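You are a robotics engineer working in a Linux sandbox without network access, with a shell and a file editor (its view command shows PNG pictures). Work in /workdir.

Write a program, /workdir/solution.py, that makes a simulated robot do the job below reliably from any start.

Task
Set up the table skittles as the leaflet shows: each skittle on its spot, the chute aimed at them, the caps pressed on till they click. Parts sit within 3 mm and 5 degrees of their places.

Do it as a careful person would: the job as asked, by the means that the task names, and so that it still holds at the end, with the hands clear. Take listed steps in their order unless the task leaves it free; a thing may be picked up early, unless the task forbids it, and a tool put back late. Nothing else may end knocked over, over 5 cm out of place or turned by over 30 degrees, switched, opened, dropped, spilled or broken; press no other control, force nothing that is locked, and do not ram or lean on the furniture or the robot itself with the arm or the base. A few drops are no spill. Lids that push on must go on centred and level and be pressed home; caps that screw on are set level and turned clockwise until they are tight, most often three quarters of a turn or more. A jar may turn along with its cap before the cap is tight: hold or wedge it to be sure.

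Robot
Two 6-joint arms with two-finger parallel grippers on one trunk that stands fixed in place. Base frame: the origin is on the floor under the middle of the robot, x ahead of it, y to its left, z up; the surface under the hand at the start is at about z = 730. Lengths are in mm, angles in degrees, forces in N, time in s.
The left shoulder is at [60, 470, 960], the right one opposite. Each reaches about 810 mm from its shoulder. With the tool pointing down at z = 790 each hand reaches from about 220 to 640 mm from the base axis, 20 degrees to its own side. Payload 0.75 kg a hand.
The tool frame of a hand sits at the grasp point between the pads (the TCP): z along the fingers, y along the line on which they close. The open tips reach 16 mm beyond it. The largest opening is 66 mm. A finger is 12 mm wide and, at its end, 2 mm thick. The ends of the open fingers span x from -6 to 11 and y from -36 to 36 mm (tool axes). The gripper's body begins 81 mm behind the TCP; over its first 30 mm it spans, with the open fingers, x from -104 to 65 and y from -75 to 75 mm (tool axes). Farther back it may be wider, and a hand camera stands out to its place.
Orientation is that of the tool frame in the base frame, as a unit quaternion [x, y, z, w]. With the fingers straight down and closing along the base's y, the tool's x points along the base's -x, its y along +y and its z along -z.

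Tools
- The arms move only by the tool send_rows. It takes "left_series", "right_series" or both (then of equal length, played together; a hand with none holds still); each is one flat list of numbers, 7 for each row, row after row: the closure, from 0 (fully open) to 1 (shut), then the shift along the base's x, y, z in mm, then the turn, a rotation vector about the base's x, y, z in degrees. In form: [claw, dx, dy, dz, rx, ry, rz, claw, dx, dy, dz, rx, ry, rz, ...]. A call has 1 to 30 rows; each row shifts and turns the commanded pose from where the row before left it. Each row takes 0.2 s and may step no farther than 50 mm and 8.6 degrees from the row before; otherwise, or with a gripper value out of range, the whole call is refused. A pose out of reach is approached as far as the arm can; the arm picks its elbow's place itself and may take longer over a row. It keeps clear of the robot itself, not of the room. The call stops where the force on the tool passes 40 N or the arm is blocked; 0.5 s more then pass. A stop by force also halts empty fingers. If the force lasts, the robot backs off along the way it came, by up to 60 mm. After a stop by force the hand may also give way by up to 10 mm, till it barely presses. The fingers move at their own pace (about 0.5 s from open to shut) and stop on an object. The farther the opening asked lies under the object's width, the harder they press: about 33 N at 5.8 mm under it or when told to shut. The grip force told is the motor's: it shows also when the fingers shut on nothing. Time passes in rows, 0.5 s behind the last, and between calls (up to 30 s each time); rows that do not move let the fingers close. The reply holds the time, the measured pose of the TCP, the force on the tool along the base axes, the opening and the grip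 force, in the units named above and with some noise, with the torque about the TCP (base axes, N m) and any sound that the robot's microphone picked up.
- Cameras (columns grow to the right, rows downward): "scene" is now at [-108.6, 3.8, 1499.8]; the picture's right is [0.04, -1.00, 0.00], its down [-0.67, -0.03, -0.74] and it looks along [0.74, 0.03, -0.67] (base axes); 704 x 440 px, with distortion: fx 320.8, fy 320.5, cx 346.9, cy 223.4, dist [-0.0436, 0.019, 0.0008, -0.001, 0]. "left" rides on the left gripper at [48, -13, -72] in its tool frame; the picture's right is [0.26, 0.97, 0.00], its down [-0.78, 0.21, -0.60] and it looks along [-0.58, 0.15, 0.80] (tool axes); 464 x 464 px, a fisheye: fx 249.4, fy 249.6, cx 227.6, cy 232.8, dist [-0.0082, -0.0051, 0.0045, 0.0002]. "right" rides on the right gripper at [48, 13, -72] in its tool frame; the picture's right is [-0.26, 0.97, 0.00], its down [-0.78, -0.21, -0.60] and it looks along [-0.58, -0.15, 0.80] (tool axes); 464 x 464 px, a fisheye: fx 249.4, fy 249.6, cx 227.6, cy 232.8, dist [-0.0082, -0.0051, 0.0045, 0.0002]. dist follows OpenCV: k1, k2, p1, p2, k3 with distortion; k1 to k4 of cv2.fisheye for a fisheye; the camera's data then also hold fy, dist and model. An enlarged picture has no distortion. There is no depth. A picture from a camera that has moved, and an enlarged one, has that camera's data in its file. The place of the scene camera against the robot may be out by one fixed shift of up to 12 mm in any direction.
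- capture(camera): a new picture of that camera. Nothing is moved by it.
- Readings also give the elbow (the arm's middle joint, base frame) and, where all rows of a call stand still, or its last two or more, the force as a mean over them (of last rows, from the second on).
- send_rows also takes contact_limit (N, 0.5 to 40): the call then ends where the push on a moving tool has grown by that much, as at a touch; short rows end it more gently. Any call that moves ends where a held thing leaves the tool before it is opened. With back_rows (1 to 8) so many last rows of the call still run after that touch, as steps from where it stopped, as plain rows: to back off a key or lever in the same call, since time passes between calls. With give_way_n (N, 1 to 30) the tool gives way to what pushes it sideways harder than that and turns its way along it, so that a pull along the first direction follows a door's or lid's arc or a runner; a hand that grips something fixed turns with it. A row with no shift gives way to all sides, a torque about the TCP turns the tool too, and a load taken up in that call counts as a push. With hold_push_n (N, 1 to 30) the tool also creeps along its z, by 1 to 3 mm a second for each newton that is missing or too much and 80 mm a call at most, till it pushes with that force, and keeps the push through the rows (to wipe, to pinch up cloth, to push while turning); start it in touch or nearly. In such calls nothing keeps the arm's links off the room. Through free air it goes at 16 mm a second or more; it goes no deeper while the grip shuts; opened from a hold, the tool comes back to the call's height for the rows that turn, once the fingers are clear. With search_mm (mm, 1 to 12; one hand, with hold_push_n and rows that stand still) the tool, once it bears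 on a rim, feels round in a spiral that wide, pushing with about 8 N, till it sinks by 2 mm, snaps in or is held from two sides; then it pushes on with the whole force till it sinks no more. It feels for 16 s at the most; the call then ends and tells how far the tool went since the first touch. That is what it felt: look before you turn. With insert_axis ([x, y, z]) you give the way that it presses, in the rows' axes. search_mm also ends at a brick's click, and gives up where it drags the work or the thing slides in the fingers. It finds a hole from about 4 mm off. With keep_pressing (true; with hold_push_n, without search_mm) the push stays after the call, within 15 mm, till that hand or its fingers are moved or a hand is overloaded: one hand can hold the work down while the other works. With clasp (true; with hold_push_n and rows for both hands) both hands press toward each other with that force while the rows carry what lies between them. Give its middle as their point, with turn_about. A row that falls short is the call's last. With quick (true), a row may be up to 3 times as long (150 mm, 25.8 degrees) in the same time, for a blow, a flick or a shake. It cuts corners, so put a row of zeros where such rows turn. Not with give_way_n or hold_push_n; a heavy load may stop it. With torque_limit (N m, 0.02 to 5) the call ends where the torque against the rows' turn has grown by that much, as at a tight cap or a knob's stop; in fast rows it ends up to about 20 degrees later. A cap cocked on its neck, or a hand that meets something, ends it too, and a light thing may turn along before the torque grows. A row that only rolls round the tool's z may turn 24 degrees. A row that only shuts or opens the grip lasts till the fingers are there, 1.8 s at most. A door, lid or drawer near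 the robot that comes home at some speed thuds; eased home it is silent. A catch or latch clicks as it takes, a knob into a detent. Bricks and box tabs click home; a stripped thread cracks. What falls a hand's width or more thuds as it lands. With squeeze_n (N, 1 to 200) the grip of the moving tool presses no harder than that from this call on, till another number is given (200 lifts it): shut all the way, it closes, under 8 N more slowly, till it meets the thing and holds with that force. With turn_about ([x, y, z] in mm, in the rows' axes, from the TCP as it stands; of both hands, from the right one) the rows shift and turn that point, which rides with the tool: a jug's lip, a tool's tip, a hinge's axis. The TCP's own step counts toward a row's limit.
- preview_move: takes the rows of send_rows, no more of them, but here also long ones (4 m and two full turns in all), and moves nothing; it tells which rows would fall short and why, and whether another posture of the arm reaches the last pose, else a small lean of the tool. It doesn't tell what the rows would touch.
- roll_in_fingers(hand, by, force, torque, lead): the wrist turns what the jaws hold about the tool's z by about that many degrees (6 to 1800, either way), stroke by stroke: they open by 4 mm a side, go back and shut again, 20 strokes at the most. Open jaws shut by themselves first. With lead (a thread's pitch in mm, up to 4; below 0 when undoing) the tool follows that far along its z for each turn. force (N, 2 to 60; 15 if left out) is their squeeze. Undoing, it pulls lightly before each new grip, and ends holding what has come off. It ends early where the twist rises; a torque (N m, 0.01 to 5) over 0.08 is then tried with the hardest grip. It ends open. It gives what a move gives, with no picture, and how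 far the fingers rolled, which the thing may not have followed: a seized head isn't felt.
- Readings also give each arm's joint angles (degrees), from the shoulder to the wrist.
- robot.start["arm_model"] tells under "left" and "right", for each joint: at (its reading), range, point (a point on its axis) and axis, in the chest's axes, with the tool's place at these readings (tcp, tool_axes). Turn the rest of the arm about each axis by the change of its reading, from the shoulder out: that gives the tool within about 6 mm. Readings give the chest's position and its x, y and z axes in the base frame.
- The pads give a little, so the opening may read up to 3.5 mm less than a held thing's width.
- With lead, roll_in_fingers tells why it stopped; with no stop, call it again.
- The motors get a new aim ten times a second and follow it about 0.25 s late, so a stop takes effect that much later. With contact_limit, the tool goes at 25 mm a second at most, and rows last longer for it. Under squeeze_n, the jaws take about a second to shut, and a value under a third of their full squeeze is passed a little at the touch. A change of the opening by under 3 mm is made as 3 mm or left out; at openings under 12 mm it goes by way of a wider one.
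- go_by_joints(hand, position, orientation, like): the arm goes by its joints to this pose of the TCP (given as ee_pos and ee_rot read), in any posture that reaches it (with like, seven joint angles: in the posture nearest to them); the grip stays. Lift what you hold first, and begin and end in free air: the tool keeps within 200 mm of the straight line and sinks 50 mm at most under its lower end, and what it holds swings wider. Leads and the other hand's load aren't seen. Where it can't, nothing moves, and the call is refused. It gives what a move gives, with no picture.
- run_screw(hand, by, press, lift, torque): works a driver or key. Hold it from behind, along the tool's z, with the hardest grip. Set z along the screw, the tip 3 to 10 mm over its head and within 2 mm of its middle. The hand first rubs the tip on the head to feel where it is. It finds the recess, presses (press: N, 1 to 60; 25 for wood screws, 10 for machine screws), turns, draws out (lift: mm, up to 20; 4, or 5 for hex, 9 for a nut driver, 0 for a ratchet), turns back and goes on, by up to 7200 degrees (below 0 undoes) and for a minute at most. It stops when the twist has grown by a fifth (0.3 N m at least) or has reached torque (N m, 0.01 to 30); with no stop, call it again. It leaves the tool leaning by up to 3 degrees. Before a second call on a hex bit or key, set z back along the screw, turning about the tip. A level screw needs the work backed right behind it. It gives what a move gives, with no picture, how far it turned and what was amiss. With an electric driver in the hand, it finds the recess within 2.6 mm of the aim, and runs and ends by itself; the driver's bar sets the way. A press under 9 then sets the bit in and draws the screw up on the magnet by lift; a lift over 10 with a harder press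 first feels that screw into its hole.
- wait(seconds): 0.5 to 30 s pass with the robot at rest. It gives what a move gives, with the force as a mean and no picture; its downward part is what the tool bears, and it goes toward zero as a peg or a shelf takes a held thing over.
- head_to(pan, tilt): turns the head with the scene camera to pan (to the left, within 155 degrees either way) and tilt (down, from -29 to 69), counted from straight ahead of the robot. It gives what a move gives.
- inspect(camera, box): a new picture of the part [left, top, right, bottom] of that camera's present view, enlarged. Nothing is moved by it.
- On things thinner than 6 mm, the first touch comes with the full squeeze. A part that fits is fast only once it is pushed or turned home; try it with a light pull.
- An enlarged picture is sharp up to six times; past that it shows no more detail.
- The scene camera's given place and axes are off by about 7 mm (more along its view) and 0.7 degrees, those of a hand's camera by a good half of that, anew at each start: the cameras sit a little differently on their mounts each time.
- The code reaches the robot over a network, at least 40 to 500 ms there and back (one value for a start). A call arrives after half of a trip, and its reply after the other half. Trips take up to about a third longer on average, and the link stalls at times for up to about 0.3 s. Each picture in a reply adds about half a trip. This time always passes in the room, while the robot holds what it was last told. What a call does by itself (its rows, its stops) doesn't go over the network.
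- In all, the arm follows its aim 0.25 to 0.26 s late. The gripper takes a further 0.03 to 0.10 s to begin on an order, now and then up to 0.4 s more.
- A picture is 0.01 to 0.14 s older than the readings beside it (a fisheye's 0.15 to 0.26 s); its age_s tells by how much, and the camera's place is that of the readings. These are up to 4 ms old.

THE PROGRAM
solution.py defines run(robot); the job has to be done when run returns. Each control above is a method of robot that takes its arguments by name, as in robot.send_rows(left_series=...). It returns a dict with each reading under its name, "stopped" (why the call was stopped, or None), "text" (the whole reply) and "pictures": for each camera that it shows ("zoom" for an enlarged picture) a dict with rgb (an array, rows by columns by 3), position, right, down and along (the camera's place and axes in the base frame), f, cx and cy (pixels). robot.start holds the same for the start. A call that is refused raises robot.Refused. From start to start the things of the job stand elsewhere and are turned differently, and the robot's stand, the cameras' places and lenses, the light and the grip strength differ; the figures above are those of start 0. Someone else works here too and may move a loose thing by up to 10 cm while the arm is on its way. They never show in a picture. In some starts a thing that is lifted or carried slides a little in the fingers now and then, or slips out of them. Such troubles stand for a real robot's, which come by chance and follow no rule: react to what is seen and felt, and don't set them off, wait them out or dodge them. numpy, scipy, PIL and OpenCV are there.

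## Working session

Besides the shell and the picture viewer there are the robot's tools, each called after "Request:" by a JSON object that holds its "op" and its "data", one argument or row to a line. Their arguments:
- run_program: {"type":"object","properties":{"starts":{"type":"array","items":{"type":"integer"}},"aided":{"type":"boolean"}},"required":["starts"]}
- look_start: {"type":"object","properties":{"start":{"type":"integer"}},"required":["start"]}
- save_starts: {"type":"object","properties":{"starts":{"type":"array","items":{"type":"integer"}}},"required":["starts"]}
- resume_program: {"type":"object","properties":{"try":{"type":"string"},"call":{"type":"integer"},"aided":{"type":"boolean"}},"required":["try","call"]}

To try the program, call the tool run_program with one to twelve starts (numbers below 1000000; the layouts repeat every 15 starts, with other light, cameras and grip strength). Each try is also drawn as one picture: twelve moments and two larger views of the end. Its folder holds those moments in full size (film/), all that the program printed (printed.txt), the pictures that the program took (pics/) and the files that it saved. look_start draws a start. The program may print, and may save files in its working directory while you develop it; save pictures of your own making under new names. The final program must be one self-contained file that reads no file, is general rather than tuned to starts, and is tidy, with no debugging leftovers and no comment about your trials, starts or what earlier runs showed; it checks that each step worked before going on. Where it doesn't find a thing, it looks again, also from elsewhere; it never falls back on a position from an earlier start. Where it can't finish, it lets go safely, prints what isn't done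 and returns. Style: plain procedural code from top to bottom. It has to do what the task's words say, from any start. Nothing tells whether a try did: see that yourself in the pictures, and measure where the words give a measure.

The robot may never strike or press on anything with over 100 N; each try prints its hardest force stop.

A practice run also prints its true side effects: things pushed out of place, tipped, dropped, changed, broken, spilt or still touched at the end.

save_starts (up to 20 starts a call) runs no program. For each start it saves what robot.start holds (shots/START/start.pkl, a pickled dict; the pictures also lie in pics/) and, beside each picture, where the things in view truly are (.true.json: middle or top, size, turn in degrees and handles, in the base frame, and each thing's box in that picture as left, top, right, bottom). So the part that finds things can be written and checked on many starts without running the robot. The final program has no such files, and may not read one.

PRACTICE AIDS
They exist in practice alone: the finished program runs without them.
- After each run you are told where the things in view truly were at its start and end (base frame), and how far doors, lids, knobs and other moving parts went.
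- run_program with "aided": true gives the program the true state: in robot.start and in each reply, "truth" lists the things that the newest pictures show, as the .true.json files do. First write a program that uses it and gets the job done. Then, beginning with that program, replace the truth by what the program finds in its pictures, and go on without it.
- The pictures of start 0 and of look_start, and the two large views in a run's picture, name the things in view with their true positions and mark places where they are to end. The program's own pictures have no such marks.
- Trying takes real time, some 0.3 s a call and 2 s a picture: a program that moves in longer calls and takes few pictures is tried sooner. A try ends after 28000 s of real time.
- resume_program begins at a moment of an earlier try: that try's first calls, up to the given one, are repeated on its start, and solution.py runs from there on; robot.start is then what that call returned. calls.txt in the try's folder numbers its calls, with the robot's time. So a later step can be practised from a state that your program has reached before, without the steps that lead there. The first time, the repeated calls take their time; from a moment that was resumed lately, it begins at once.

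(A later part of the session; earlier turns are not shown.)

View /workdir/v/a.png

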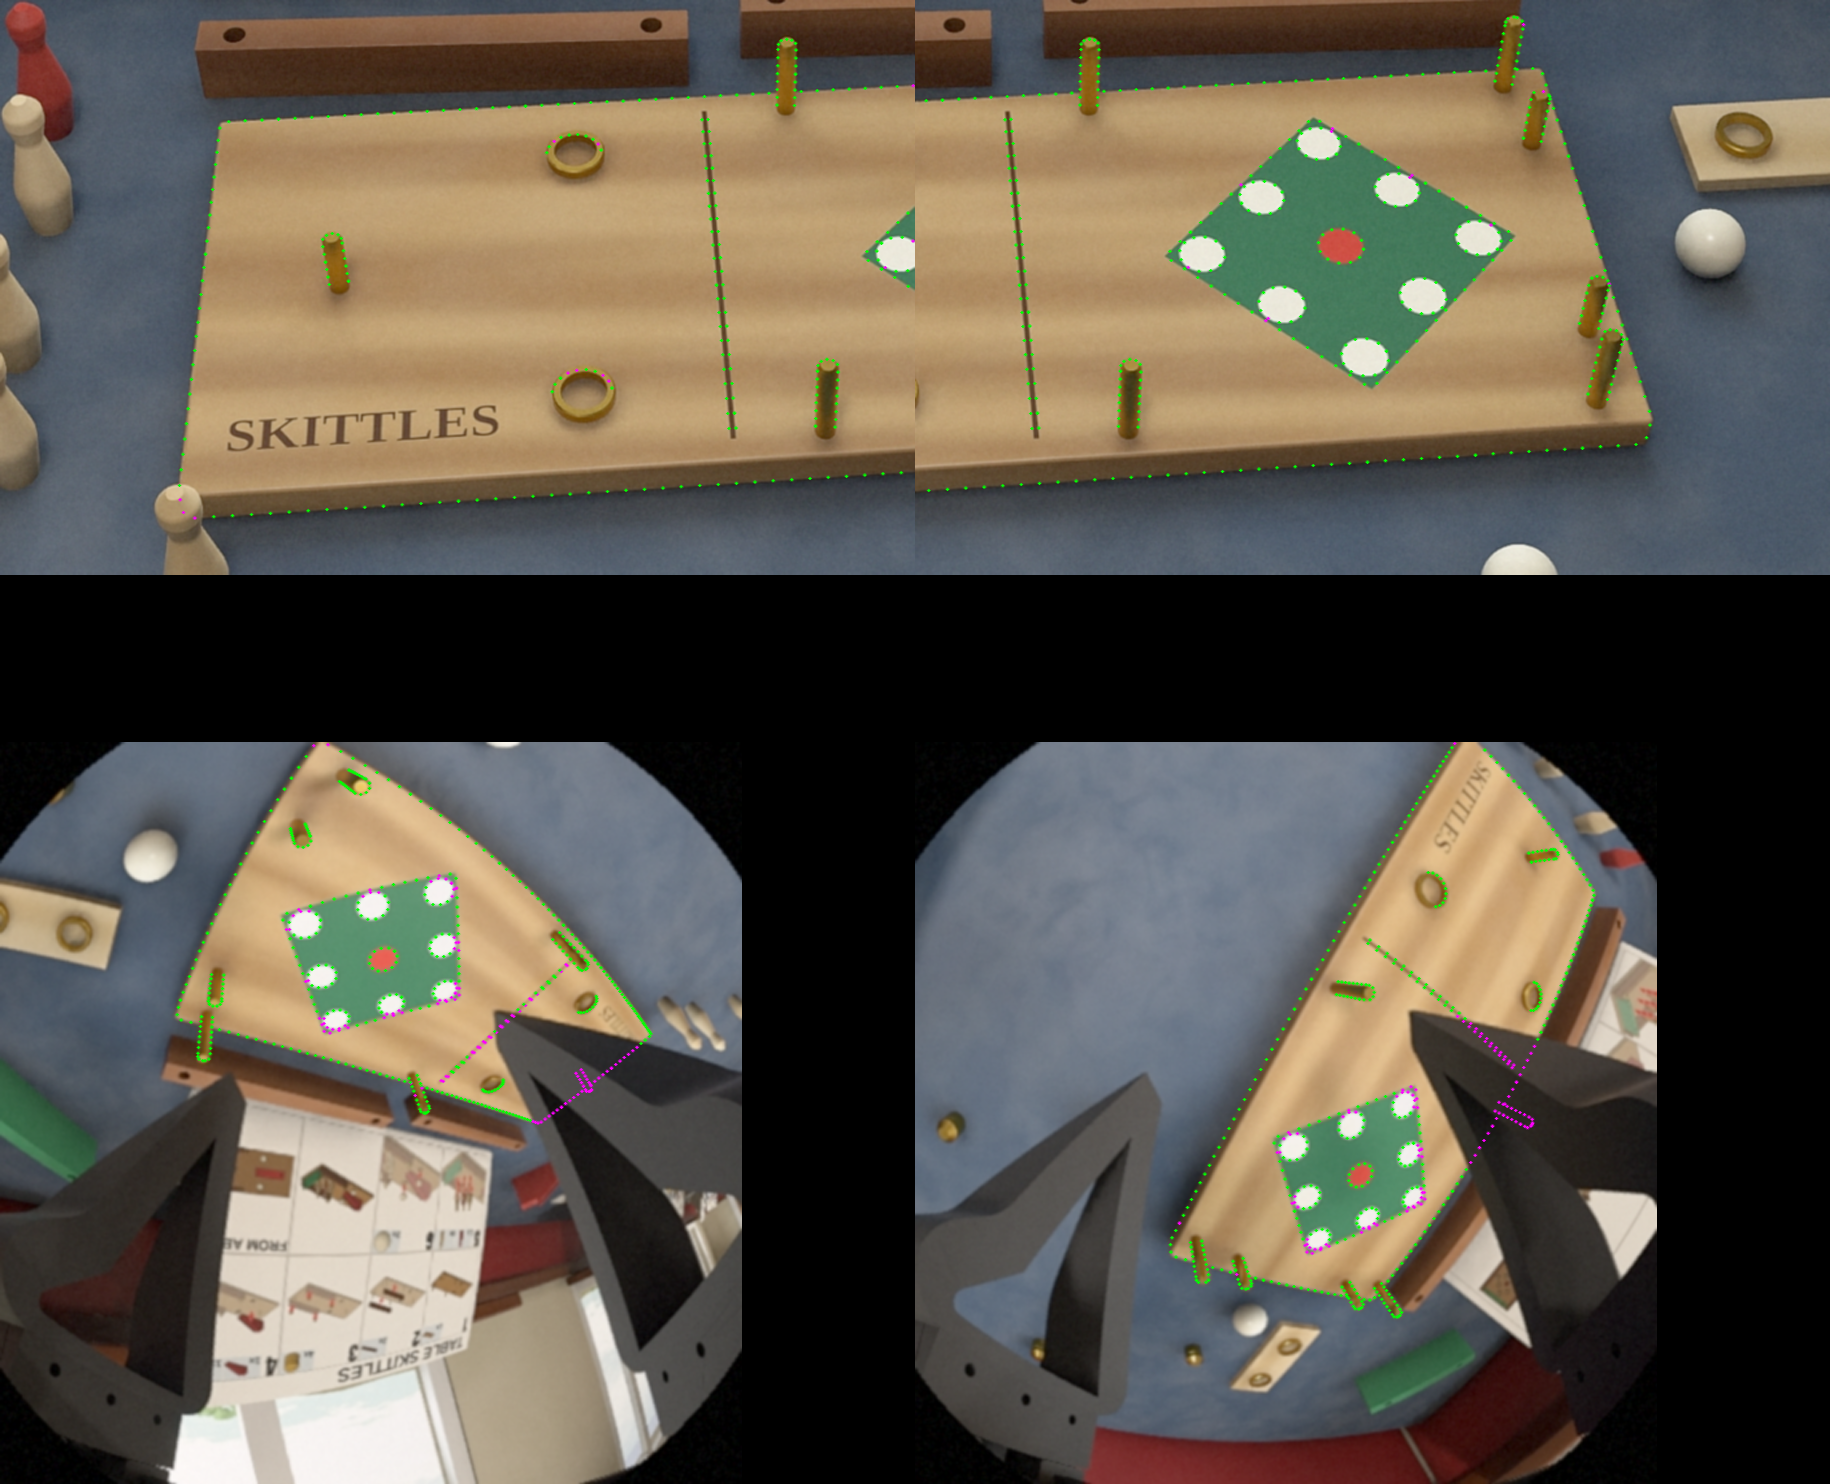

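```bash
cd /workdir && ls -la . src dev runs && wc -l src/* dev/*.py
```

```text
.:
total 56
drwxr-xr-x  9 agent agent 4096 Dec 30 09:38 .
drwxr-xr-x 22 root  root  4096 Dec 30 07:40 ..
drwxr-xr-x  2 agent agent 4096 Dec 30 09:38 dev
-rw-r--r--  1 agent agent  556 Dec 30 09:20 mont.py
drwxr-xr-x  2 agent agent 4096 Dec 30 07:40 pics
drwxr-xr-x  6 agent agent 4096 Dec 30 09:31 runs
drwxr-xr-x 17 agent agent 4096 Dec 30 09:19 shots
-rw-r--r--  1 agent agent 9922 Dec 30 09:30 solution.py
drwxr-xr-x  2 agent agent 4096 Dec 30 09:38 src
drwxr-xr-x  3 agent agent 4096 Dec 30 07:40 start0
drwxr-xr-x  2 agent agent 4096 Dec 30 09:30 v

dev:
total 120
drwxr-xr-x 2 agent agent  4096 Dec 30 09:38 .
drwxr-xr-x 9 agent agent  4096 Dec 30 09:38 ..
-rw-r--r-- 1 agent agent   943 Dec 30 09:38 D.pkl
-rw-r--r-- 1 agent agent 45283 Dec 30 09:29 cal0.pkl
-rw-r--r-- 1 agent agent  1073 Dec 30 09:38 dbg.py
-rw-r--r-- 1 agent agent  2126 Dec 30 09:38 dims.py
-rw-r--r-- 1 agent agent  1881 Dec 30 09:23 exp1.py
-rw-r--r-- 1 agent agent  2385 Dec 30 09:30 exp2.py
-rw-r--r-- 1 agent agent  1536 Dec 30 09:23 kin0.py
-rw-r--r-- 1 agent agent   633 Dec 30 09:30 move0.py
-rw-r--r-- 1 agent agent   709 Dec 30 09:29 t1.py
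-rw-r--r-- 1 agent agent  1720 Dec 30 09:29 t2.py
-rw-r--r-- 1 agent agent  1789 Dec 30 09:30 t3.py
-rw-r--r-- 1 agent agent  1360 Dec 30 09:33 t4.py
-rw-r--r-- 1 agent agent  1662 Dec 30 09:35 t5.py
-rw-r--r-- 1 agent agent   692 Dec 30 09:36 t6.py
-rw-r--r-- 1 agent agent  2489 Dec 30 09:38 t7.py
-rw-r--r-- 1 agent agent  5368 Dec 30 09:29 vis0.py

runs:
total 24
drwxr-xr-x 6 agent agent 4096 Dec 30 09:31 .
drwxr-xr-x 9 agent agent 4096 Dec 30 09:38 ..
drwxr-xr-x 3 agent agent 4096 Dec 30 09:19 002_start1
drwxr-xr-x 4 agent agent 4096 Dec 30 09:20 003_start0
drwxr-xr-x 4 agent agent 4096 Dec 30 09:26 004_start0
drwxr-xr-x 4 agent agent 4096 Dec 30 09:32 005_start0

src:
total 28
drwxr-xr-x 2 agent agent 4096 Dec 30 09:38 .
drwxr-xr-x 9 agent agent 4096 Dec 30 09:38 ..
-rw-r--r-- 1 agent agent 2455 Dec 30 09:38 p1_math.py
-rw-r--r-- 1 agent agent 4706 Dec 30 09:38 p2_shapes.py
-rw-r--r-- 1 agent agent 8005 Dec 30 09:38 p3_vision.py
   93 src/p1_math.py
  110 src/p2_shapes.py
  161 src/p3_vision.py
   18 dev/dbg.py
   36 dev/dims.py
   41 dev/exp1.py
   45 dev/exp2.py
   30 dev/kin0.py
   12 dev/move0.py
   14 dev/t1.py
   30 dev/t2.py
   32 dev/t3.py
   20 dev/t4.py
   30 dev/t5.py
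   11 dev/t6.py
   35 dev/t7.py
  100 dev/vis0.py
  818 total
```

```bash
cd /workdir && cat src/p1_math.py src/p2_shapes.py src/p3_vision.py
```

```text
"""Sets up the table skittles in the leaflet's order: rails, caps, chute, back board, skittles, balls.

Every part is found by fitting a model of its edges to the pictures. The hand cameras steer each grip
and each placing; a part that one hand cannot take all the way is set down and taken up again.
Lengths are in mm, angles in radians, poses are 4 x 4 matrices.
"""
import cv2
import numpy as np
from scipy.spatial import ConvexHull
from scipy.spatial.transform import Rotation

TABLE = 730.0
DEG = np.pi / 180
UP = np.array([0.0, 0.0, 1.0])
SIDE = {'left': 1, 'right': -1}


class Trouble(Exception):
    """A step did not work."""


# ---------------------------------------------------------------- poses

def norm(v):
    return np.linalg.norm(v, axis=-1)


def unit(v):
    return v / np.maximum(norm(v), 1e-9)[..., None]


def rot(axis, angle):
    """Rotation matrices about the x, y or z axis (0, 1, 2)."""
    angle = np.asarray(angle, float)
    i, j = (axis + 1) % 3, (axis + 2) % 3
    R = np.zeros(angle.shape + (3, 3))
    R[..., axis, axis] = 1
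    R[..., i, i] = R[..., j, j] = np.cos(angle)
    R[..., j, i] = np.sin(angle)
    R[..., i, j] = -np.sin(angle)
    return R


def frame(p=(0, 0, 0), R=np.eye(3)):
    p = np.asarray(p, float)
    T = np.zeros(np.broadcast_shapes(p.shape[:-1], R.shape[:-2]) + (4, 4))
    T[..., :3, :3], T[..., :3, 3], T[..., 3, 3] = R, p, 1
    return T


def inv(T):
    R = np.swapaxes(T[..., :3, :3], -1, -2)
    return frame(-(R @ T[..., :3, 3:])[..., 0], R)


def put(T, points):
    return np.asarray(points, float) @ np.swapaxes(T[..., :3, :3], -1, -2) + (
        T[..., None, :3, 3] if T.ndim > 2 else T[:3, 3])


def twist(d):
    """The pose of a shift and a rotation vector."""
    return frame(d[:3], Rotation.from_rotvec(d[3:]).as_matrix())


def untwist(T):
    return np.r_[T[:3, 3], Rotation.from_matrix(T[:3, :3]).as_rotvec()]


def shifted(T, d):
    return frame(d) @ T


def heading(T):
    return np.arctan2(T[1, 0], T[0, 0])


def lean(T):
    return np.arccos(np.clip(T[..., 2, 2], -1, 1))


def between(A, B, s):
    d = untwist(inv(A) @ B)
    return A @ twist(d * s)


def spread(sigmas, at=np.eye(4)):
    """Covariance of a twist whose independent parts (mm and degrees) act in the frame `at`."""
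    R, p = at[:3, :3], at[:3, 3]
    A = np.block([[R, np.cross(p, R.T).T], [np.zeros((3, 3)), R]])
    return (A * (np.asarray(sigmas) * [1, 1, 1, DEG, DEG, DEG]) ** 2) @ A.T


# ---------------------------------------------------------------- shapes

# Bounds of log(red / green), log(blue / green) and brightness.
COLOURS = {
    'any': (-9, 9, -9, 9, -99, 999),
    'table': (-0.6, 0.03, 0.0, 0.7, -99, 999),
    'wood': (0.08, 0.62, -0.85, -0.2, 25, 999),
    'pale': (0.02, 0.42, -0.68, -0.1, 30, 999),
    'brown': (0.3, 1.0, -0.8, -0.03, 12, 999),
    'red': (0.62, 9, -0.55, 0.45, 20, 999),
    'green': (-9, -0.25, -0.9, -0.03, 15, 999),
    'white': (-0.12, 0.18, -0.3, 0.1, 55, 999),
    'brass': (-0.1, 0.75, -9, -0.3, 10, 999),
    'ink': (0.08, 0.9, -0.85, -0.1, 10, 170),
    'finger': (-0.15, 0.25, -0.3, 0.25, -99, 95),
}
COLOUR = {name: i for i, name in enumerate(COLOURS)}
BOUNDS = np.array(list(COLOURS.values()), np.float32)


def new_shape(colour):
    """Convex solids with their corners, and edge samples.

    A sample is a point, its tangent, its outward direction, the normals of the two faces that meet there,
    the colours inside and outside, and whether it also shows when both faces are seen.
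    """
    return {'colour': COLOUR[colour], 'solids': [], 'corners': [], 'edges': np.zeros((0, 18)), 'cones': []}


def add_edges(shape, P, tangent, out, n1, n2, inside, outside='any', crease=False):
    columns = [np.broadcast_to(c, P.shape) for c in (P, tangent, out, n1, n2)]
    marks = np.tile([COLOUR[inside], COLOUR[outside], crease], (len(P), 1))
    shape['edges'] = np.vstack([shape['edges'], np.hstack(columns + [marks])])


def along(a, b, step):
    n = max(2, round(norm(b - a) / step))
    return a + (np.arange(n)[:, None] + 0.5) / n * (b - a)


def ring(n):
    angle = (np.arange(n) + 0.5) * 2 * np.pi / n
    return np.c_[np.cos(angle), np.sin(angle), np.zeros(n)]


def box(x0, x1, y0, y1, z0, z1):
    return np.array([(x, y, z) for x in (x0, x1) for y in (y0, y1) for z in (z0, z1)], float)


def add_solid(shape, corners):
    planes = ConvexHull(corners).equations
    shape['solids'].append(planes[np.unique(planes.round(4) + 0.0, axis=0, return_index=True)[1]])
    shape['corners'].append(corners)


def add_block(shape, corners, colour, step, crease=True):
    add_solid(shape, corners)
    hull = ConvexHull(corners)
    for i, others in enumerate(hull.neighbors):
        for j in others[others > i]:
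            n1, n2 = hull.equations[i, :3], hull.equations[j, :3]
            if n1 @ n2 < 0.95:
                a, b = corners[np.intersect1d(hull.simplices[i], hull.simplices[j])]
                add_edges(shape, along(a, b, step), unit(b - a), unit(n1 + n2), n1, n2, colour, crease=crease)


def add_turned(shape, foot, profile, colour, step, splits=(), count=20):
    """A body of revolution from (radius, height) pairs; it is convex between the splits."""
    profile = np.array(profile, float)
    closed = np.vstack([(0, profile[0, 1]), profile, (0, profile[-1, 1])])
    normals = unit(np.diff(closed, axis=0)[:, ::-1] * [1, -1])
    radial = ring(count)
    for i, (r, z) in enumerate(profile):
        if i not in splits:
            n1, n2 = [radial * n[0] + UP * n[1] for n in normals[i:i + 2]]
            add_edges(shape, foot + r * radial + z * UP, np.cross(UP, radial), unit(n1 + n2), n1, n2, colour)
    for i in range(len(profile) - 1):
        if norm(profile[i + 1] - profile[i]) > 0.9 * step:
            for r, z in along(profile[i], profile[i + 1], step):
                shape['cones'].append((*foot, r, z, *normals[i + 1], COLOUR[colour]))
    ends = [0, *splits, len(profile) - 1]
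    for a, b in zip(ends, ends[1:]):
        add_solid(shape, np.vstack([foot + r * ring(10) + z * UP for r, z in profile[a:b + 1]]))


def add_disc(shape, middle, radius, inside, outside, count=12):
    radial = ring(count)
    add_edges(shape, middle + radius * radial, np.cross(UP, radial), radial, UP, UP, inside, outside, True)


def add_line(shape, a, b, out, inside, outside):
    a, b = np.array(a, float), np.array(b, float)
    add_edges(shape, along(a, b, 7), unit(b - a), out, UP, UP, inside, outside, True)


def finish(shape):
    """Drops the samples that lie on seams between solids, and notes the shape's extent."""
    edges = shape['edges']
    keep = np.ones(len(edges), bool)
    for planes in shape['solids']:
        for normal in (edges[:, 9:12], edges[:, 12:15]):
            keep &= ((edges[:, :3] + 0.3 * normal) @ planes[:, :3].T + planes[:, 3]).max(1) > 0.05
    points = np.vstack(shape['corners'])
    shape['edges'], shape['cones'] = edges[keep], np.array(shape['cones']).reshape(-1, 8)
    shape['low'], shape['high'] = points.min(0), points.max(0)
    shape['middle'] = (shape['low'] + shape['high']) / 2
    shape['radius'] = norm(points - shape['middle']).max()
    return shape


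# ---------------------------------------------------------------- pictures

def view_of(picture):
    axes = np.array([picture['right'], picture['down'], picture['along']]).T
    view = {key: picture.get(key) for key in ('f', 'cx', 'cy', 'dist', 'model')}
    view['fy'] = picture.get('fy', picture['f'])
    view['T'] = frame(picture['position'], Rotation.from_matrix(axes).as_matrix())
    view['rgb'] = cv2.GaussianBlur(picture['rgb'].astype(np.float32), (0, 0), 0.6)
    return view


def pixels(view, points):
    """Where points given in the camera's frame show in the picture."""
    x, y, z = points[..., 0], points[..., 1], points[..., 2]
    k = view['dist']
    if view['model'] == 'fisheye':
        r = np.hypot(x, y) + 1e-9
        t = np.arctan2(r, z)
        t2 = t * t
        scale = t * (1 + t2 * (k[0] + t2 * (k[1] + t2 * (k[2] + t2 * k[3])))) / r
    else:
        scale = 1 / np.maximum(z, 1e-3)
        if view['model'] == 'radial':
            r2 = np.minimum((x * x + y * y) * scale ** 2, 4)
            scale = scale * (1 + r2 * (k[0] + r2 * (k[1] + r2 * k[4])))
    return np.stack([x * scale * view['f'] + view['cx'], y * scale * view['fy'] + view['cy']], -1)


def in_view(view, points, margin=5):
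    uv = pixels(view, points)
    size = np.array(view['rgb'].shape[1::-1])
    inside = ((uv > margin) & (uv < size - 1 - margin)).all(-1)
    return inside & (norm(uv - size / 2) < 0.56 * size[0]) if view['model'] == 'fisheye' else inside


def sample(image, uv):
    flat = uv.reshape(-1, 2).astype(np.float32)
    grid = np.vstack([flat, np.zeros((1024 - len(flat) % 1024, 2), np.float32)]).reshape(-1, 1024, 2)
    values = cv2.remap(image, grid, None, cv2.INTER_LINEAR)
    return values.reshape((-1,) + image.shape[2:])[:len(flat)].reshape(uv.shape[:-1] + image.shape[2:])


def likeness(rgb, colour):
    """From 0 to 1, how well colours fit a class."""
    logs = np.log(rgb + 6)
    bounds = BOUNDS[np.asarray(colour, int)]
    values = (logs[..., 0] - logs[..., 1], logs[..., 2] - logs[..., 1], rgb.max(-1))
    fit = 1.0
    for i, (value, softness) in enumerate(zip(values, (0.1, 0.1, 16))):
        depth = np.minimum(value - bounds[..., 2 * i], bounds[..., 2 * i + 1] - value)
        fit = np.minimum(fit, 0.5 + depth / softness)
    return np.maximum(fit, 0)


def blocked(points, bodies, margin):
    """Which sight lines to points pass through bodies, a list of (shape, pose), all in the camera's frame."""
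    hit = np.zeros(len(points), bool)
    rays = unit(points)
    for shape, T in bodies:
        middle = put(T, shape['middle'])
        near = np.flatnonzero(~hit & (norm(np.cross(rays, middle)) < shape['radius'] + margin + 1))
        if len(near):
            eye, way = inv(T)[:3, 3], points[near] @ T[:3, :3]
            for planes in shape['solids']:
                rate = way @ planes[:, :3].T + 1e-12
                t = (margin - planes[:, 3] - planes[:, :3] @ eye) / rate
                hit[near] |= np.where(rate < 0, t, 0).max(1) < np.minimum(np.where(rate > 0, t, 1).min(1), 1)
    return hit


def outline(shape, T):
    """The edge samples that a camera sees of a shape at T: point, tangent, outward direction and two colours."""
    eye = inv(T)[:3, 3]
    edges, cones = shape['edges'], shape['cones']
    to_eye = unit(eye - edges[:, :3])
    first, second = (edges[:, 9:12] * to_eye).sum(1), (edges[:, 12:15] * to_eye).sum(1)
    shows = (np.maximum(first, second) > 0.03) & ((np.minimum(first, second) < 0.02) | (edges[:, 17] > 0))
    parts = [edges[shows][:, [*range(9), 15, 16]]]
    d = eye - cones[:, :3]
    r, z, outward, upward = cones[:, 3:7].T
    cosine = (r - upward * (d[:, 2] - z) / np.maximum(outward, 1e-6)) / (norm(d[:, :2]) + 1e-9)
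    for sign in (-1, 1):
        angle = np.arctan2(d[:, 1], d[:, 0]) + sign * np.arccos(np.clip(cosine, -1, 1))
        radial = np.c_[np.cos(angle), np.sin(angle), 0 * angle]
        P = cones[:, :3] + radial * r[:, None] + UP * z[:, None]
        tangent = UP * outward[:, None] - radial * upward[:, None]
        normal = radial * outward[:, None] + UP * upward[:, None]
        parts.append(np.c_[P, tangent, normal, cones[:, 7], 0 * r][abs(cosine) < 0.98])
    E = np.vstack(parts)
    lifted = put(T, E[:, :3] + 0.2 * E[:, 6:9]) * 0.997
    return E[~blocked(lifted, [(shape, T)], 0)]


def across(E, T):
    """For edge samples, the points in the camera's frame and the outward directions across the sight lines."""
    P = put(T, E[:, :3])
    normal = unit(np.cross(P, E[:, 3:6] @ T[:3, :3].T))
    return P, normal * np.where((normal * (E[:, 6:9] @ T[:3, :3].T)).sum(1) < 0, -1, 1)[:, None]


def contrast(a, b):
    return norm(a - b) / (a.max(-1) + b.max(-1) + 30)


def edge_steps(view, E, P, normal, span):
    """The three likeliest colour steps across each edge sample: offsets (pixels) and weights."""
    ray = unit(P)
    s = np.arange(-span - 4, span + 5)
    sideways = np.cross(normal, ray)[:, None, None] * np.array([-1.2, 0, 1.2])[:, None, None]
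    lines = ray[:, None, None] + (normal[:, None, None] * s[:, None] + sideways) / view['f']
    rgb = sample(view['rgb'], pixels(view, lines)).mean(1)
    slope = norm(rgb[:, 2:] - rgb[:, :-2])[:, 2:-2]
    before, at, after = slope[:, :-2], slope[:, 1:-1], slope[:, 2:]
    inside, outside = rgb[:, 2:-6], rgb[:, 6:-2]
    strength = np.clip(at / (inside.max(-1) + outside.max(-1) + 30) * 12 - 0.25, 0, 1)
    weight = (at >= before) * (at > after) * strength * in_view(view, lines[:, 1, 4:-4], 3)
    weight = weight * likeness(inside, E[:, 9:10]) * likeness(outside, E[:, 10:11])
    offset = s[4:-4] + np.clip((after - before) / (2 * (2 * at - before - after) + 1e-6), -0.5, 0.5)
    best = np.argsort(-weight * np.exp(-0.5 * (offset / span) ** 2), 1)[:, :3]
    return np.take_along_axis(offset, best, 1), np.take_along_axis(weight, best, 1)


def track(views, shape, T0, prior, others, reach):
    """Fits a shape to views from one camera pose, from the pose T0 with the covariance `prior`.

    Edges are sought up to `reach` radians away. Gives the pose, the share of its visible edges that was found,
    their number, and what the pictures tell of the pose as an information matrix.
    """
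    T, firmness = T0.copy(), np.linalg.inv(prior)
    finest = 2.5 / max(view['f'] for view in views)
    rounds = max(1, int(np.ceil(np.log2(max(reach / finest, 1)))))
    for angle in [*np.geomspace(max(reach, finest), finest, rounds + 1), finest]:
        E = outline(shape, T)
        P, normal = across(E, T)
        free = ~blocked(P * 0.98, others, 0.7)
        parts = []
        for view in views:
            seen = free & in_view(view, P)
            span = max(3, round(angle * view['f']))
            if seen.any() and (span < 50 or view is views[0]):
                steps = edge_steps(view, E[seen], P[seen], normal[seen], span)
                parts.append((E[seen, :3], normal[seen], *steps, np.tile([view['f'], span], (seen.sum(), 1))))
        if not parts:
            return {'T': T0, 'share': 0.0, 'count': 0.0, 'seen': 0, 'info': np.zeros((6, 6))}
        X, normal, offset, weight, scales = (np.concatenate(part) for part in zip(*parts))
        for tightness in (0.6, 0.4, 0.28):
            P, sigma = put(T, X), tightness * scales[:, 1]
            gain = scales[:, 0] / norm(P)
            error = offset - ((normal * P).sum(1) * gain)[:, None]
            belief = weight * np.exp(-0.5 * (error / sigma[:, None]) ** 2)
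            total = belief.sum(1)
            residual, trust = (belief * error).sum(1) / (total + 1e-9), total / (total + 0.15)
            n = normal @ T[:3, :3]
            J = np.c_[n, np.cross(X, n)] * gain[:, None]
            weighted = J.T * (trust / sigma ** 2)
            info = weighted @ J
            T = T @ twist(np.linalg.solve(info + firmness, weighted @ residual - firmness @ untwist(inv(T0) @ T)))
    count = np.minimum(trust / 0.7, 1).sum()
    return {'T': T, 'share': count / len(X), 'count': count, 'seen': len(X), 'info': info}
```

```bash
cd /workdir && cat dev/dims.py dev/t7.py dev/dbg.py dev/kin0.py dev/move0.py mont.py
```

```text
D=dict(L=219.6,W=94.6,cx=116,h=28.4,spot=9.2,dia=72,lx=-14,lw=.9,p1=21,p2=201,py=84,pr=4,ph=42,bx=206,by=50,bh=32,chx=-165,chh=32,rx=-70,ry=62,rr=12,rh=5,
 hole=4.75,rl=90,
 s0=8.5,s1=11,z1=18,s2=10,z2=27,s3=5,z3=49,s4=7.5,z4=60,s5=7,z5=66,s6=3,
 cr=9,cz=15,ch=20,ct=4.5,
 x0=-70.5,h1=55,x1=-38,x2=68,h2=3,lw2=6,lh=10,xh=-54,
 tf=8,tb=-1.2,tt=2,nx=19.3,ny=5.8,no=24.8,nz=-39,bx2=-20.5)
def board_shape(D):
    globals().update(D)
    s=new_shape('wood'); add_block(s,box(-L,L,-W,W,-16,0),'wood',7,False)
    for i in(-1,0,1):
        for j in(-1,0,1): add_disc(s,np.array([cx+(i+j)*h,(i-j)*h,0]),spot,'white' if i or j else 'red','green')
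    for a in(-1,1):
        for b in(-1,1): add_line(s,(cx+a*dia,0,0),(cx,b*dia,0),unit(np.array([a,b,0])),'green','wood')
        add_line(s,(lx+a*lw,-84,0),(lx+a*lw,84,0),np.array([a,0,0]),'ink','wood')
        add_turned(s,(rx,a*ry,0),[(rr,0),(rr,rh)],'brass',9)
    for x,y,z in [(p1,py,ph),(p1,-py,ph),(p2,py,ph),(p2,-py,ph),(bx,by,bh),(bx,-by,bh),(chx,0,chh)]:
        add_turned(s,(x,y,0),[(pr,0),(pr,z-1.5),(pr-1.5,z)],'brass',5,count=10)
    return finish(s)
def bar_shape(l,hh,hx,c):
    s=new_shape(c); add_block(s,box(-l,l,-9,9,0,hh),c,5)
    for a in(-1,1): add_disc(s,np.array([a*hx,0,hh]),hole,'any',c)
    return finish(s)
def make(kind,D):
    globals().update(D)
    if kind=='board': return board_shape(D)
    if kind=='rail': return bar_shape(106,30,rl,'brown')
    if kind=='back': return bar_shape(73,50,by,'green')
    s=new_shape('pale')
    if kind=='skittle': add_turned(s,(0,0,0),[(s0,0),(s1,z1),(s2,z2),(s3,z3),(s4,z4),(s5,z5),(s6,72)],'pale',2.5,splits=(3,),count=24)
    if kind=='cap': add_turned(s,(0,0,0),[(cr,0),(cr,cz),(ct,ch)],'brass',1.5,count=32)
    if kind=='chute':
        add_block(s,np.array([(x,y,z) for y in(-19,19) for x,z in[(x0,0),(x0,h1),(x1,h1),(x2,h2),(x2,0)]]),'red',5)
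        n=unit(np.array([h1-h2,x2-x1]))*lh
        for a in(-1,1): add_block(s,np.array([(x+k*n[0],a*y,z+k*n[1]) for y in(19-lw2,19) for x,z in[(x1,h1),(x2,h2)] for k in(0,1)]),'red',5)
        add_disc(s,np.array([xh,0,h1]),hole,'any','red')
    return finish(s)
import pickle,json,sys
for f in ['src/p1_math.py','src/p2_shapes.py','src/p3_vision.py','dev/dims.py','dev/dbg.py']: exec(open(f).read())
np.set_printoptions(suppress=True,linewidth=200)
def ba(kind,obs,keys,its=4,prior=1.):
    for it in range(its):
        s=make(kind,D); H=np.eye(len(keys))/prior**2; g=np.zeros(len(keys)); sh=[]
        S2=[make(kind,{**D,k:D[k]+1e-4}) for k in keys]
        for o in obs:
            r=track([o['v']],s,o['T'],o['C'],[],o.get('reach',.01)); o['T']=T=r['T']; o['reach']=4/o['v']['f']; sh.append(r['share'])
            v=o['v']; E=outline(s,T); P,n=across(E,T); k=in_view(v,P)
            off,w=edge_steps(v,E[k],P[k],n[k],5); b=w*np.exp(-.5*(off/(2 if it<its-2 else 1))**2); res=(b*off).sum(1)/(b.sum(1)+1e-9); W=b.sum(1)/(b.sum(1)+.15)
            gain=v['f']/norm(P[k]); no=n[k]@T[:3,:3]; J=np.c_[no,np.cross(E[k,:3],no)]*gain[:,None]
            K=[]
            for s2 in S2:
                E2=outline(s2,T)
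                from scipy.spatial import cKDTree
                dd,ii=cKDTree(E2[:,:3]).query(E[k,:3]); K.append(((E2[ii,:3]-E[k,:3])*no).sum(1)*gain/1e-4*(dd<.002))
            K=np.array(K).T; A=np.c_[J,K]; HH=(A.T*W)@A; gg=(A.T*W)@res; HH[:6,:6]+=np.linalg.inv(o['C'])
            X=np.linalg.solve(HH[:6,:6],HH[:6,6:]); H+=HH[6:,6:]-HH[6:,:6]@X; g+=gg[6:]-X.T@gg[:6]
        dx=np.linalg.solve(H,g)
        for k,x in zip(keys,dx): D[k]+=x
    print(kind,{k:round(float(D[k]),2) for k in keys},np.sqrt(np.diag(np.linalg.inv(H))).round(2),np.round(sh,2)[:14])
    return make(kind,D)
if __name__=='__main__':
    LL=pickle.load(open('runs/004_start0/log.pkl','rb')); C0=pickle.load(open('dev/cal0.pkl','rb'))
    B=frame([525,-70,742],rot(2,-np.pi/2)); big=spread([20,20,20,5,5,5])
    obs=[dict(v=view_of(LL[d[0]]['pictures'][d[1]]),T=inv(d[4])@B,C=big,reach=.02) for d in C0 if d[6]>125]
    B=frame([525,-70,746],rot(2,-np.pi/2))
    for n in ['009','010','011']:
        v=loadpic(f'runs/003_start0/pics/{n}_zoom'); T=inv(v['T'])@B
        obs.append(dict(v=v,T=T,C=spread([10,10,10,1,1,1],inv(T)),reach=.03))
    s=ba('board',obs,'W cx h spot dia lx lw p1 p2 py pr ph bx by bh chx chh rx ry rr rh'.split(),6,3)
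    pickle.dump(D,open('dev/D.pkl','wb'))
    cv2.imwrite('v/a.png',grid([overlay(o['v'],[(s,o['T'])],1.3) for o in obs[-2:]]+[overlay(o['v'],[(s,o['T'])],1.6) for o in obs[2:4]],2))
    print([ (B@inv(o['T']))[:3,3]-o['v']['T'][:3,3] for o in obs[-3:]],[untwist(inv(o['v']['T'])@B@inv(o['T'])) for o in obs[-3:]])
def overlay(v,items,scale=2,gamma=.7,others=()):
    im=(255*(np.clip(v['rgb'],0,255)[...,::-1]/255.)**gamma).astype('u1'); im=cv2.resize(im,None,fx=scale,fy=scale,interpolation=cv2.INTER_CUBIC)
    for shape,T in items:
        E=outline(shape,T); P,n=across(E,T)
        k=in_view(v,P,0)&~blocked(P*.98,[o for o in list(items)+list(others) if o[1] is not T],.7); E,P,n=E[k],P[k],n[k]
        if not len(E): continue
        o,w=edge_steps(v,E,P,n,3); good=(w*np.exp(-.5*(o/.85)**2)).sum(1)
        for (x,y),g in zip((pixels(v,P)+.5)*scale-.5,good):
            cv2.circle(im,(int(round(x*4)),int(round(y*4))),4,(0,255,0) if g>.15 else (255,0,255),-1,cv2.LINE_AA,2)
    return im
def grid(ims,cols):
    h=max(i.shape[0] for i in ims); w=max(i.shape[1] for i in ims); M=np.zeros(((len(ims)+cols-1)//cols*h,cols*w,3),'u1')
    for k,i in enumerate(ims):
        r,c=divmod(k,cols); M[r*h:r*h+i.shape[0],c*w:c*w+i.shape[1]]=i
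    return M
def loadpic(path):
    import json
    j=json.load(open(path+'.json')); j['rgb']=cv2.imread(path+'.png')[...,::-1]; return view_of(j)
import numpy as np, cv2, pickle
from scipy.spatial.transform import Rotation as Ro
SIDE={'left':1,'right':-1}
def rx(a): c,s=np.cos(a),np.sin(a); return np.array([[1,0,0],[0,c,-s],[0,s,c]])
def ry(a): c,s=np.cos(a),np.sin(a); return np.array([[c,0,s],[0,1,0],[-s,0,c]])
def rz(a): c,s=np.cos(a),np.sin(a); return np.array([[c,-s,0],[s,c,0],[0,0,1]])
TOOL=np.array([[0,0,1.],[0,1,0],[-1,0,0]])
LT=199.7
def joints(r,h):
    q=np.radians(r[h+'_joint angles']); s=-SIDE[h]
    return np.array([s*q[0],q[1],q[3],s*q[4],q[5],s*q[6]])
def fk(h,q):
    p=np.array([60,470.*SIDE[h],960]); R=rz(q[0])@ry(q[1]); p=p+R@[60,0,300]
    R=R@ry(q[2]-np.pi/2); p=p+R@[300,0,0]; R=R@rx(q[3])@ry(q[4])@rx(q[5]); p=p+R@[LT,0,0]
    return p,R@TOOL
def ik(h,p,R):
    w=p-R[:,2]*LT-[60,470.*SIDE[h],960]
    a=np.arctan2(w[1],w[0]); r=np.hypot(w[0],w[1]); d=np.linalg.norm(w); U=np.hypot(60,300)
    if d>U+300: return None
    t=np.arctan2(r,w[2])-np.arccos((U*U+d*d-300**2)/(2*U*d))
    q1=t-np.arctan2(60,300); e=np.array([U*np.sin(t),U*np.cos(t)])
    q2=np.arctan2(r-e[0],w[2]-e[1])-q1
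    M=(rz(a)@ry(q1+q2-np.pi/2)).T@R@TOOL.T
    q4=np.arccos(np.clip(M[0,0],-1,1)); q3=np.arctan2(M[1,0],-M[2,0]); q5=np.arctan2(M[0,1],M[0,2])
    return np.array([a,q1,q2,q3,q4,q5])
DOWN=np.diag([-1.,1,-1])
def orient(yaw,tilt=0,az=0):
    az=np.radians(az)
    return Ro.from_rotvec(np.radians(tilt)*np.array([np.sin(az),-np.cos(az),0])).as_matrix()@rz(np.radians(yaw))@DOWN
def pose(r,h): return np.array(r[h+'_ee_pos']),Ro.from_quat(r[h+'_ee_rot']).as_matrix()
LOG=[]
CMD={}
def rec(tag,r):
    d={k:v for k,v in r.items() if k!='pictures'}; d['tag']=tag; d['cmd']={h:(CMD[h][0].copy(),CMD[h][1].copy()) for h in CMD}
    d['pictures']=r['pictures']; LOG.append(d); return r
def goto(robot,h,p,R,claw=0,step=35,still=0,tag='goto',**kw):
    p=np.array(p,float); p0,R0=CMD[h]; rv=np.degrees(Ro.from_matrix(R@R0.T).as_rotvec())
    n=int(max(1,np.ceil(np.linalg.norm(p-p0)/step),np.ceil(np.linalg.norm(rv)/8)))
    CMD[h]=(p,R)
    r=robot.send_rows(**{h+'_series':[claw,*((p-p0)/n),*(rv/n)]*n+[claw,0,0,0,0,0,0]*still},**kw)
    if r['stopped']: print('STOP',r['stopped'])
    return rec(tag,r)
import sys,cv2,numpy as np
out=sys.argv[1]; cols=int(sys.argv[2]); sc=float(sys.argv[3]); fs=sys.argv[4:]
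ims=[cv2.imread(f) for f in fs]
ims=[cv2.resize(i,None,fx=sc,fy=sc,interpolation=cv2.INTER_AREA if sc<1 else cv2.INTER_CUBIC) for i in ims]
h=max(i.shape[0] for i in ims); w=max(i.shape[1] for i in ims)
rows=(len(ims)+cols-1)//cols
M=np.zeros((rows*h,cols*w,3),np.uint8)
for k,i in enumerate(ims):
    r,c=divmod(k,cols); M[r*h:r*h+i.shape[0],c*w:c*w+i.shape[1]]=i
    cv2.putText(M,fs[k][-28:],(c*w+3,r*h+12),0,0.4,(0,255,255),1)
cv2.imwrite(out,M)
```

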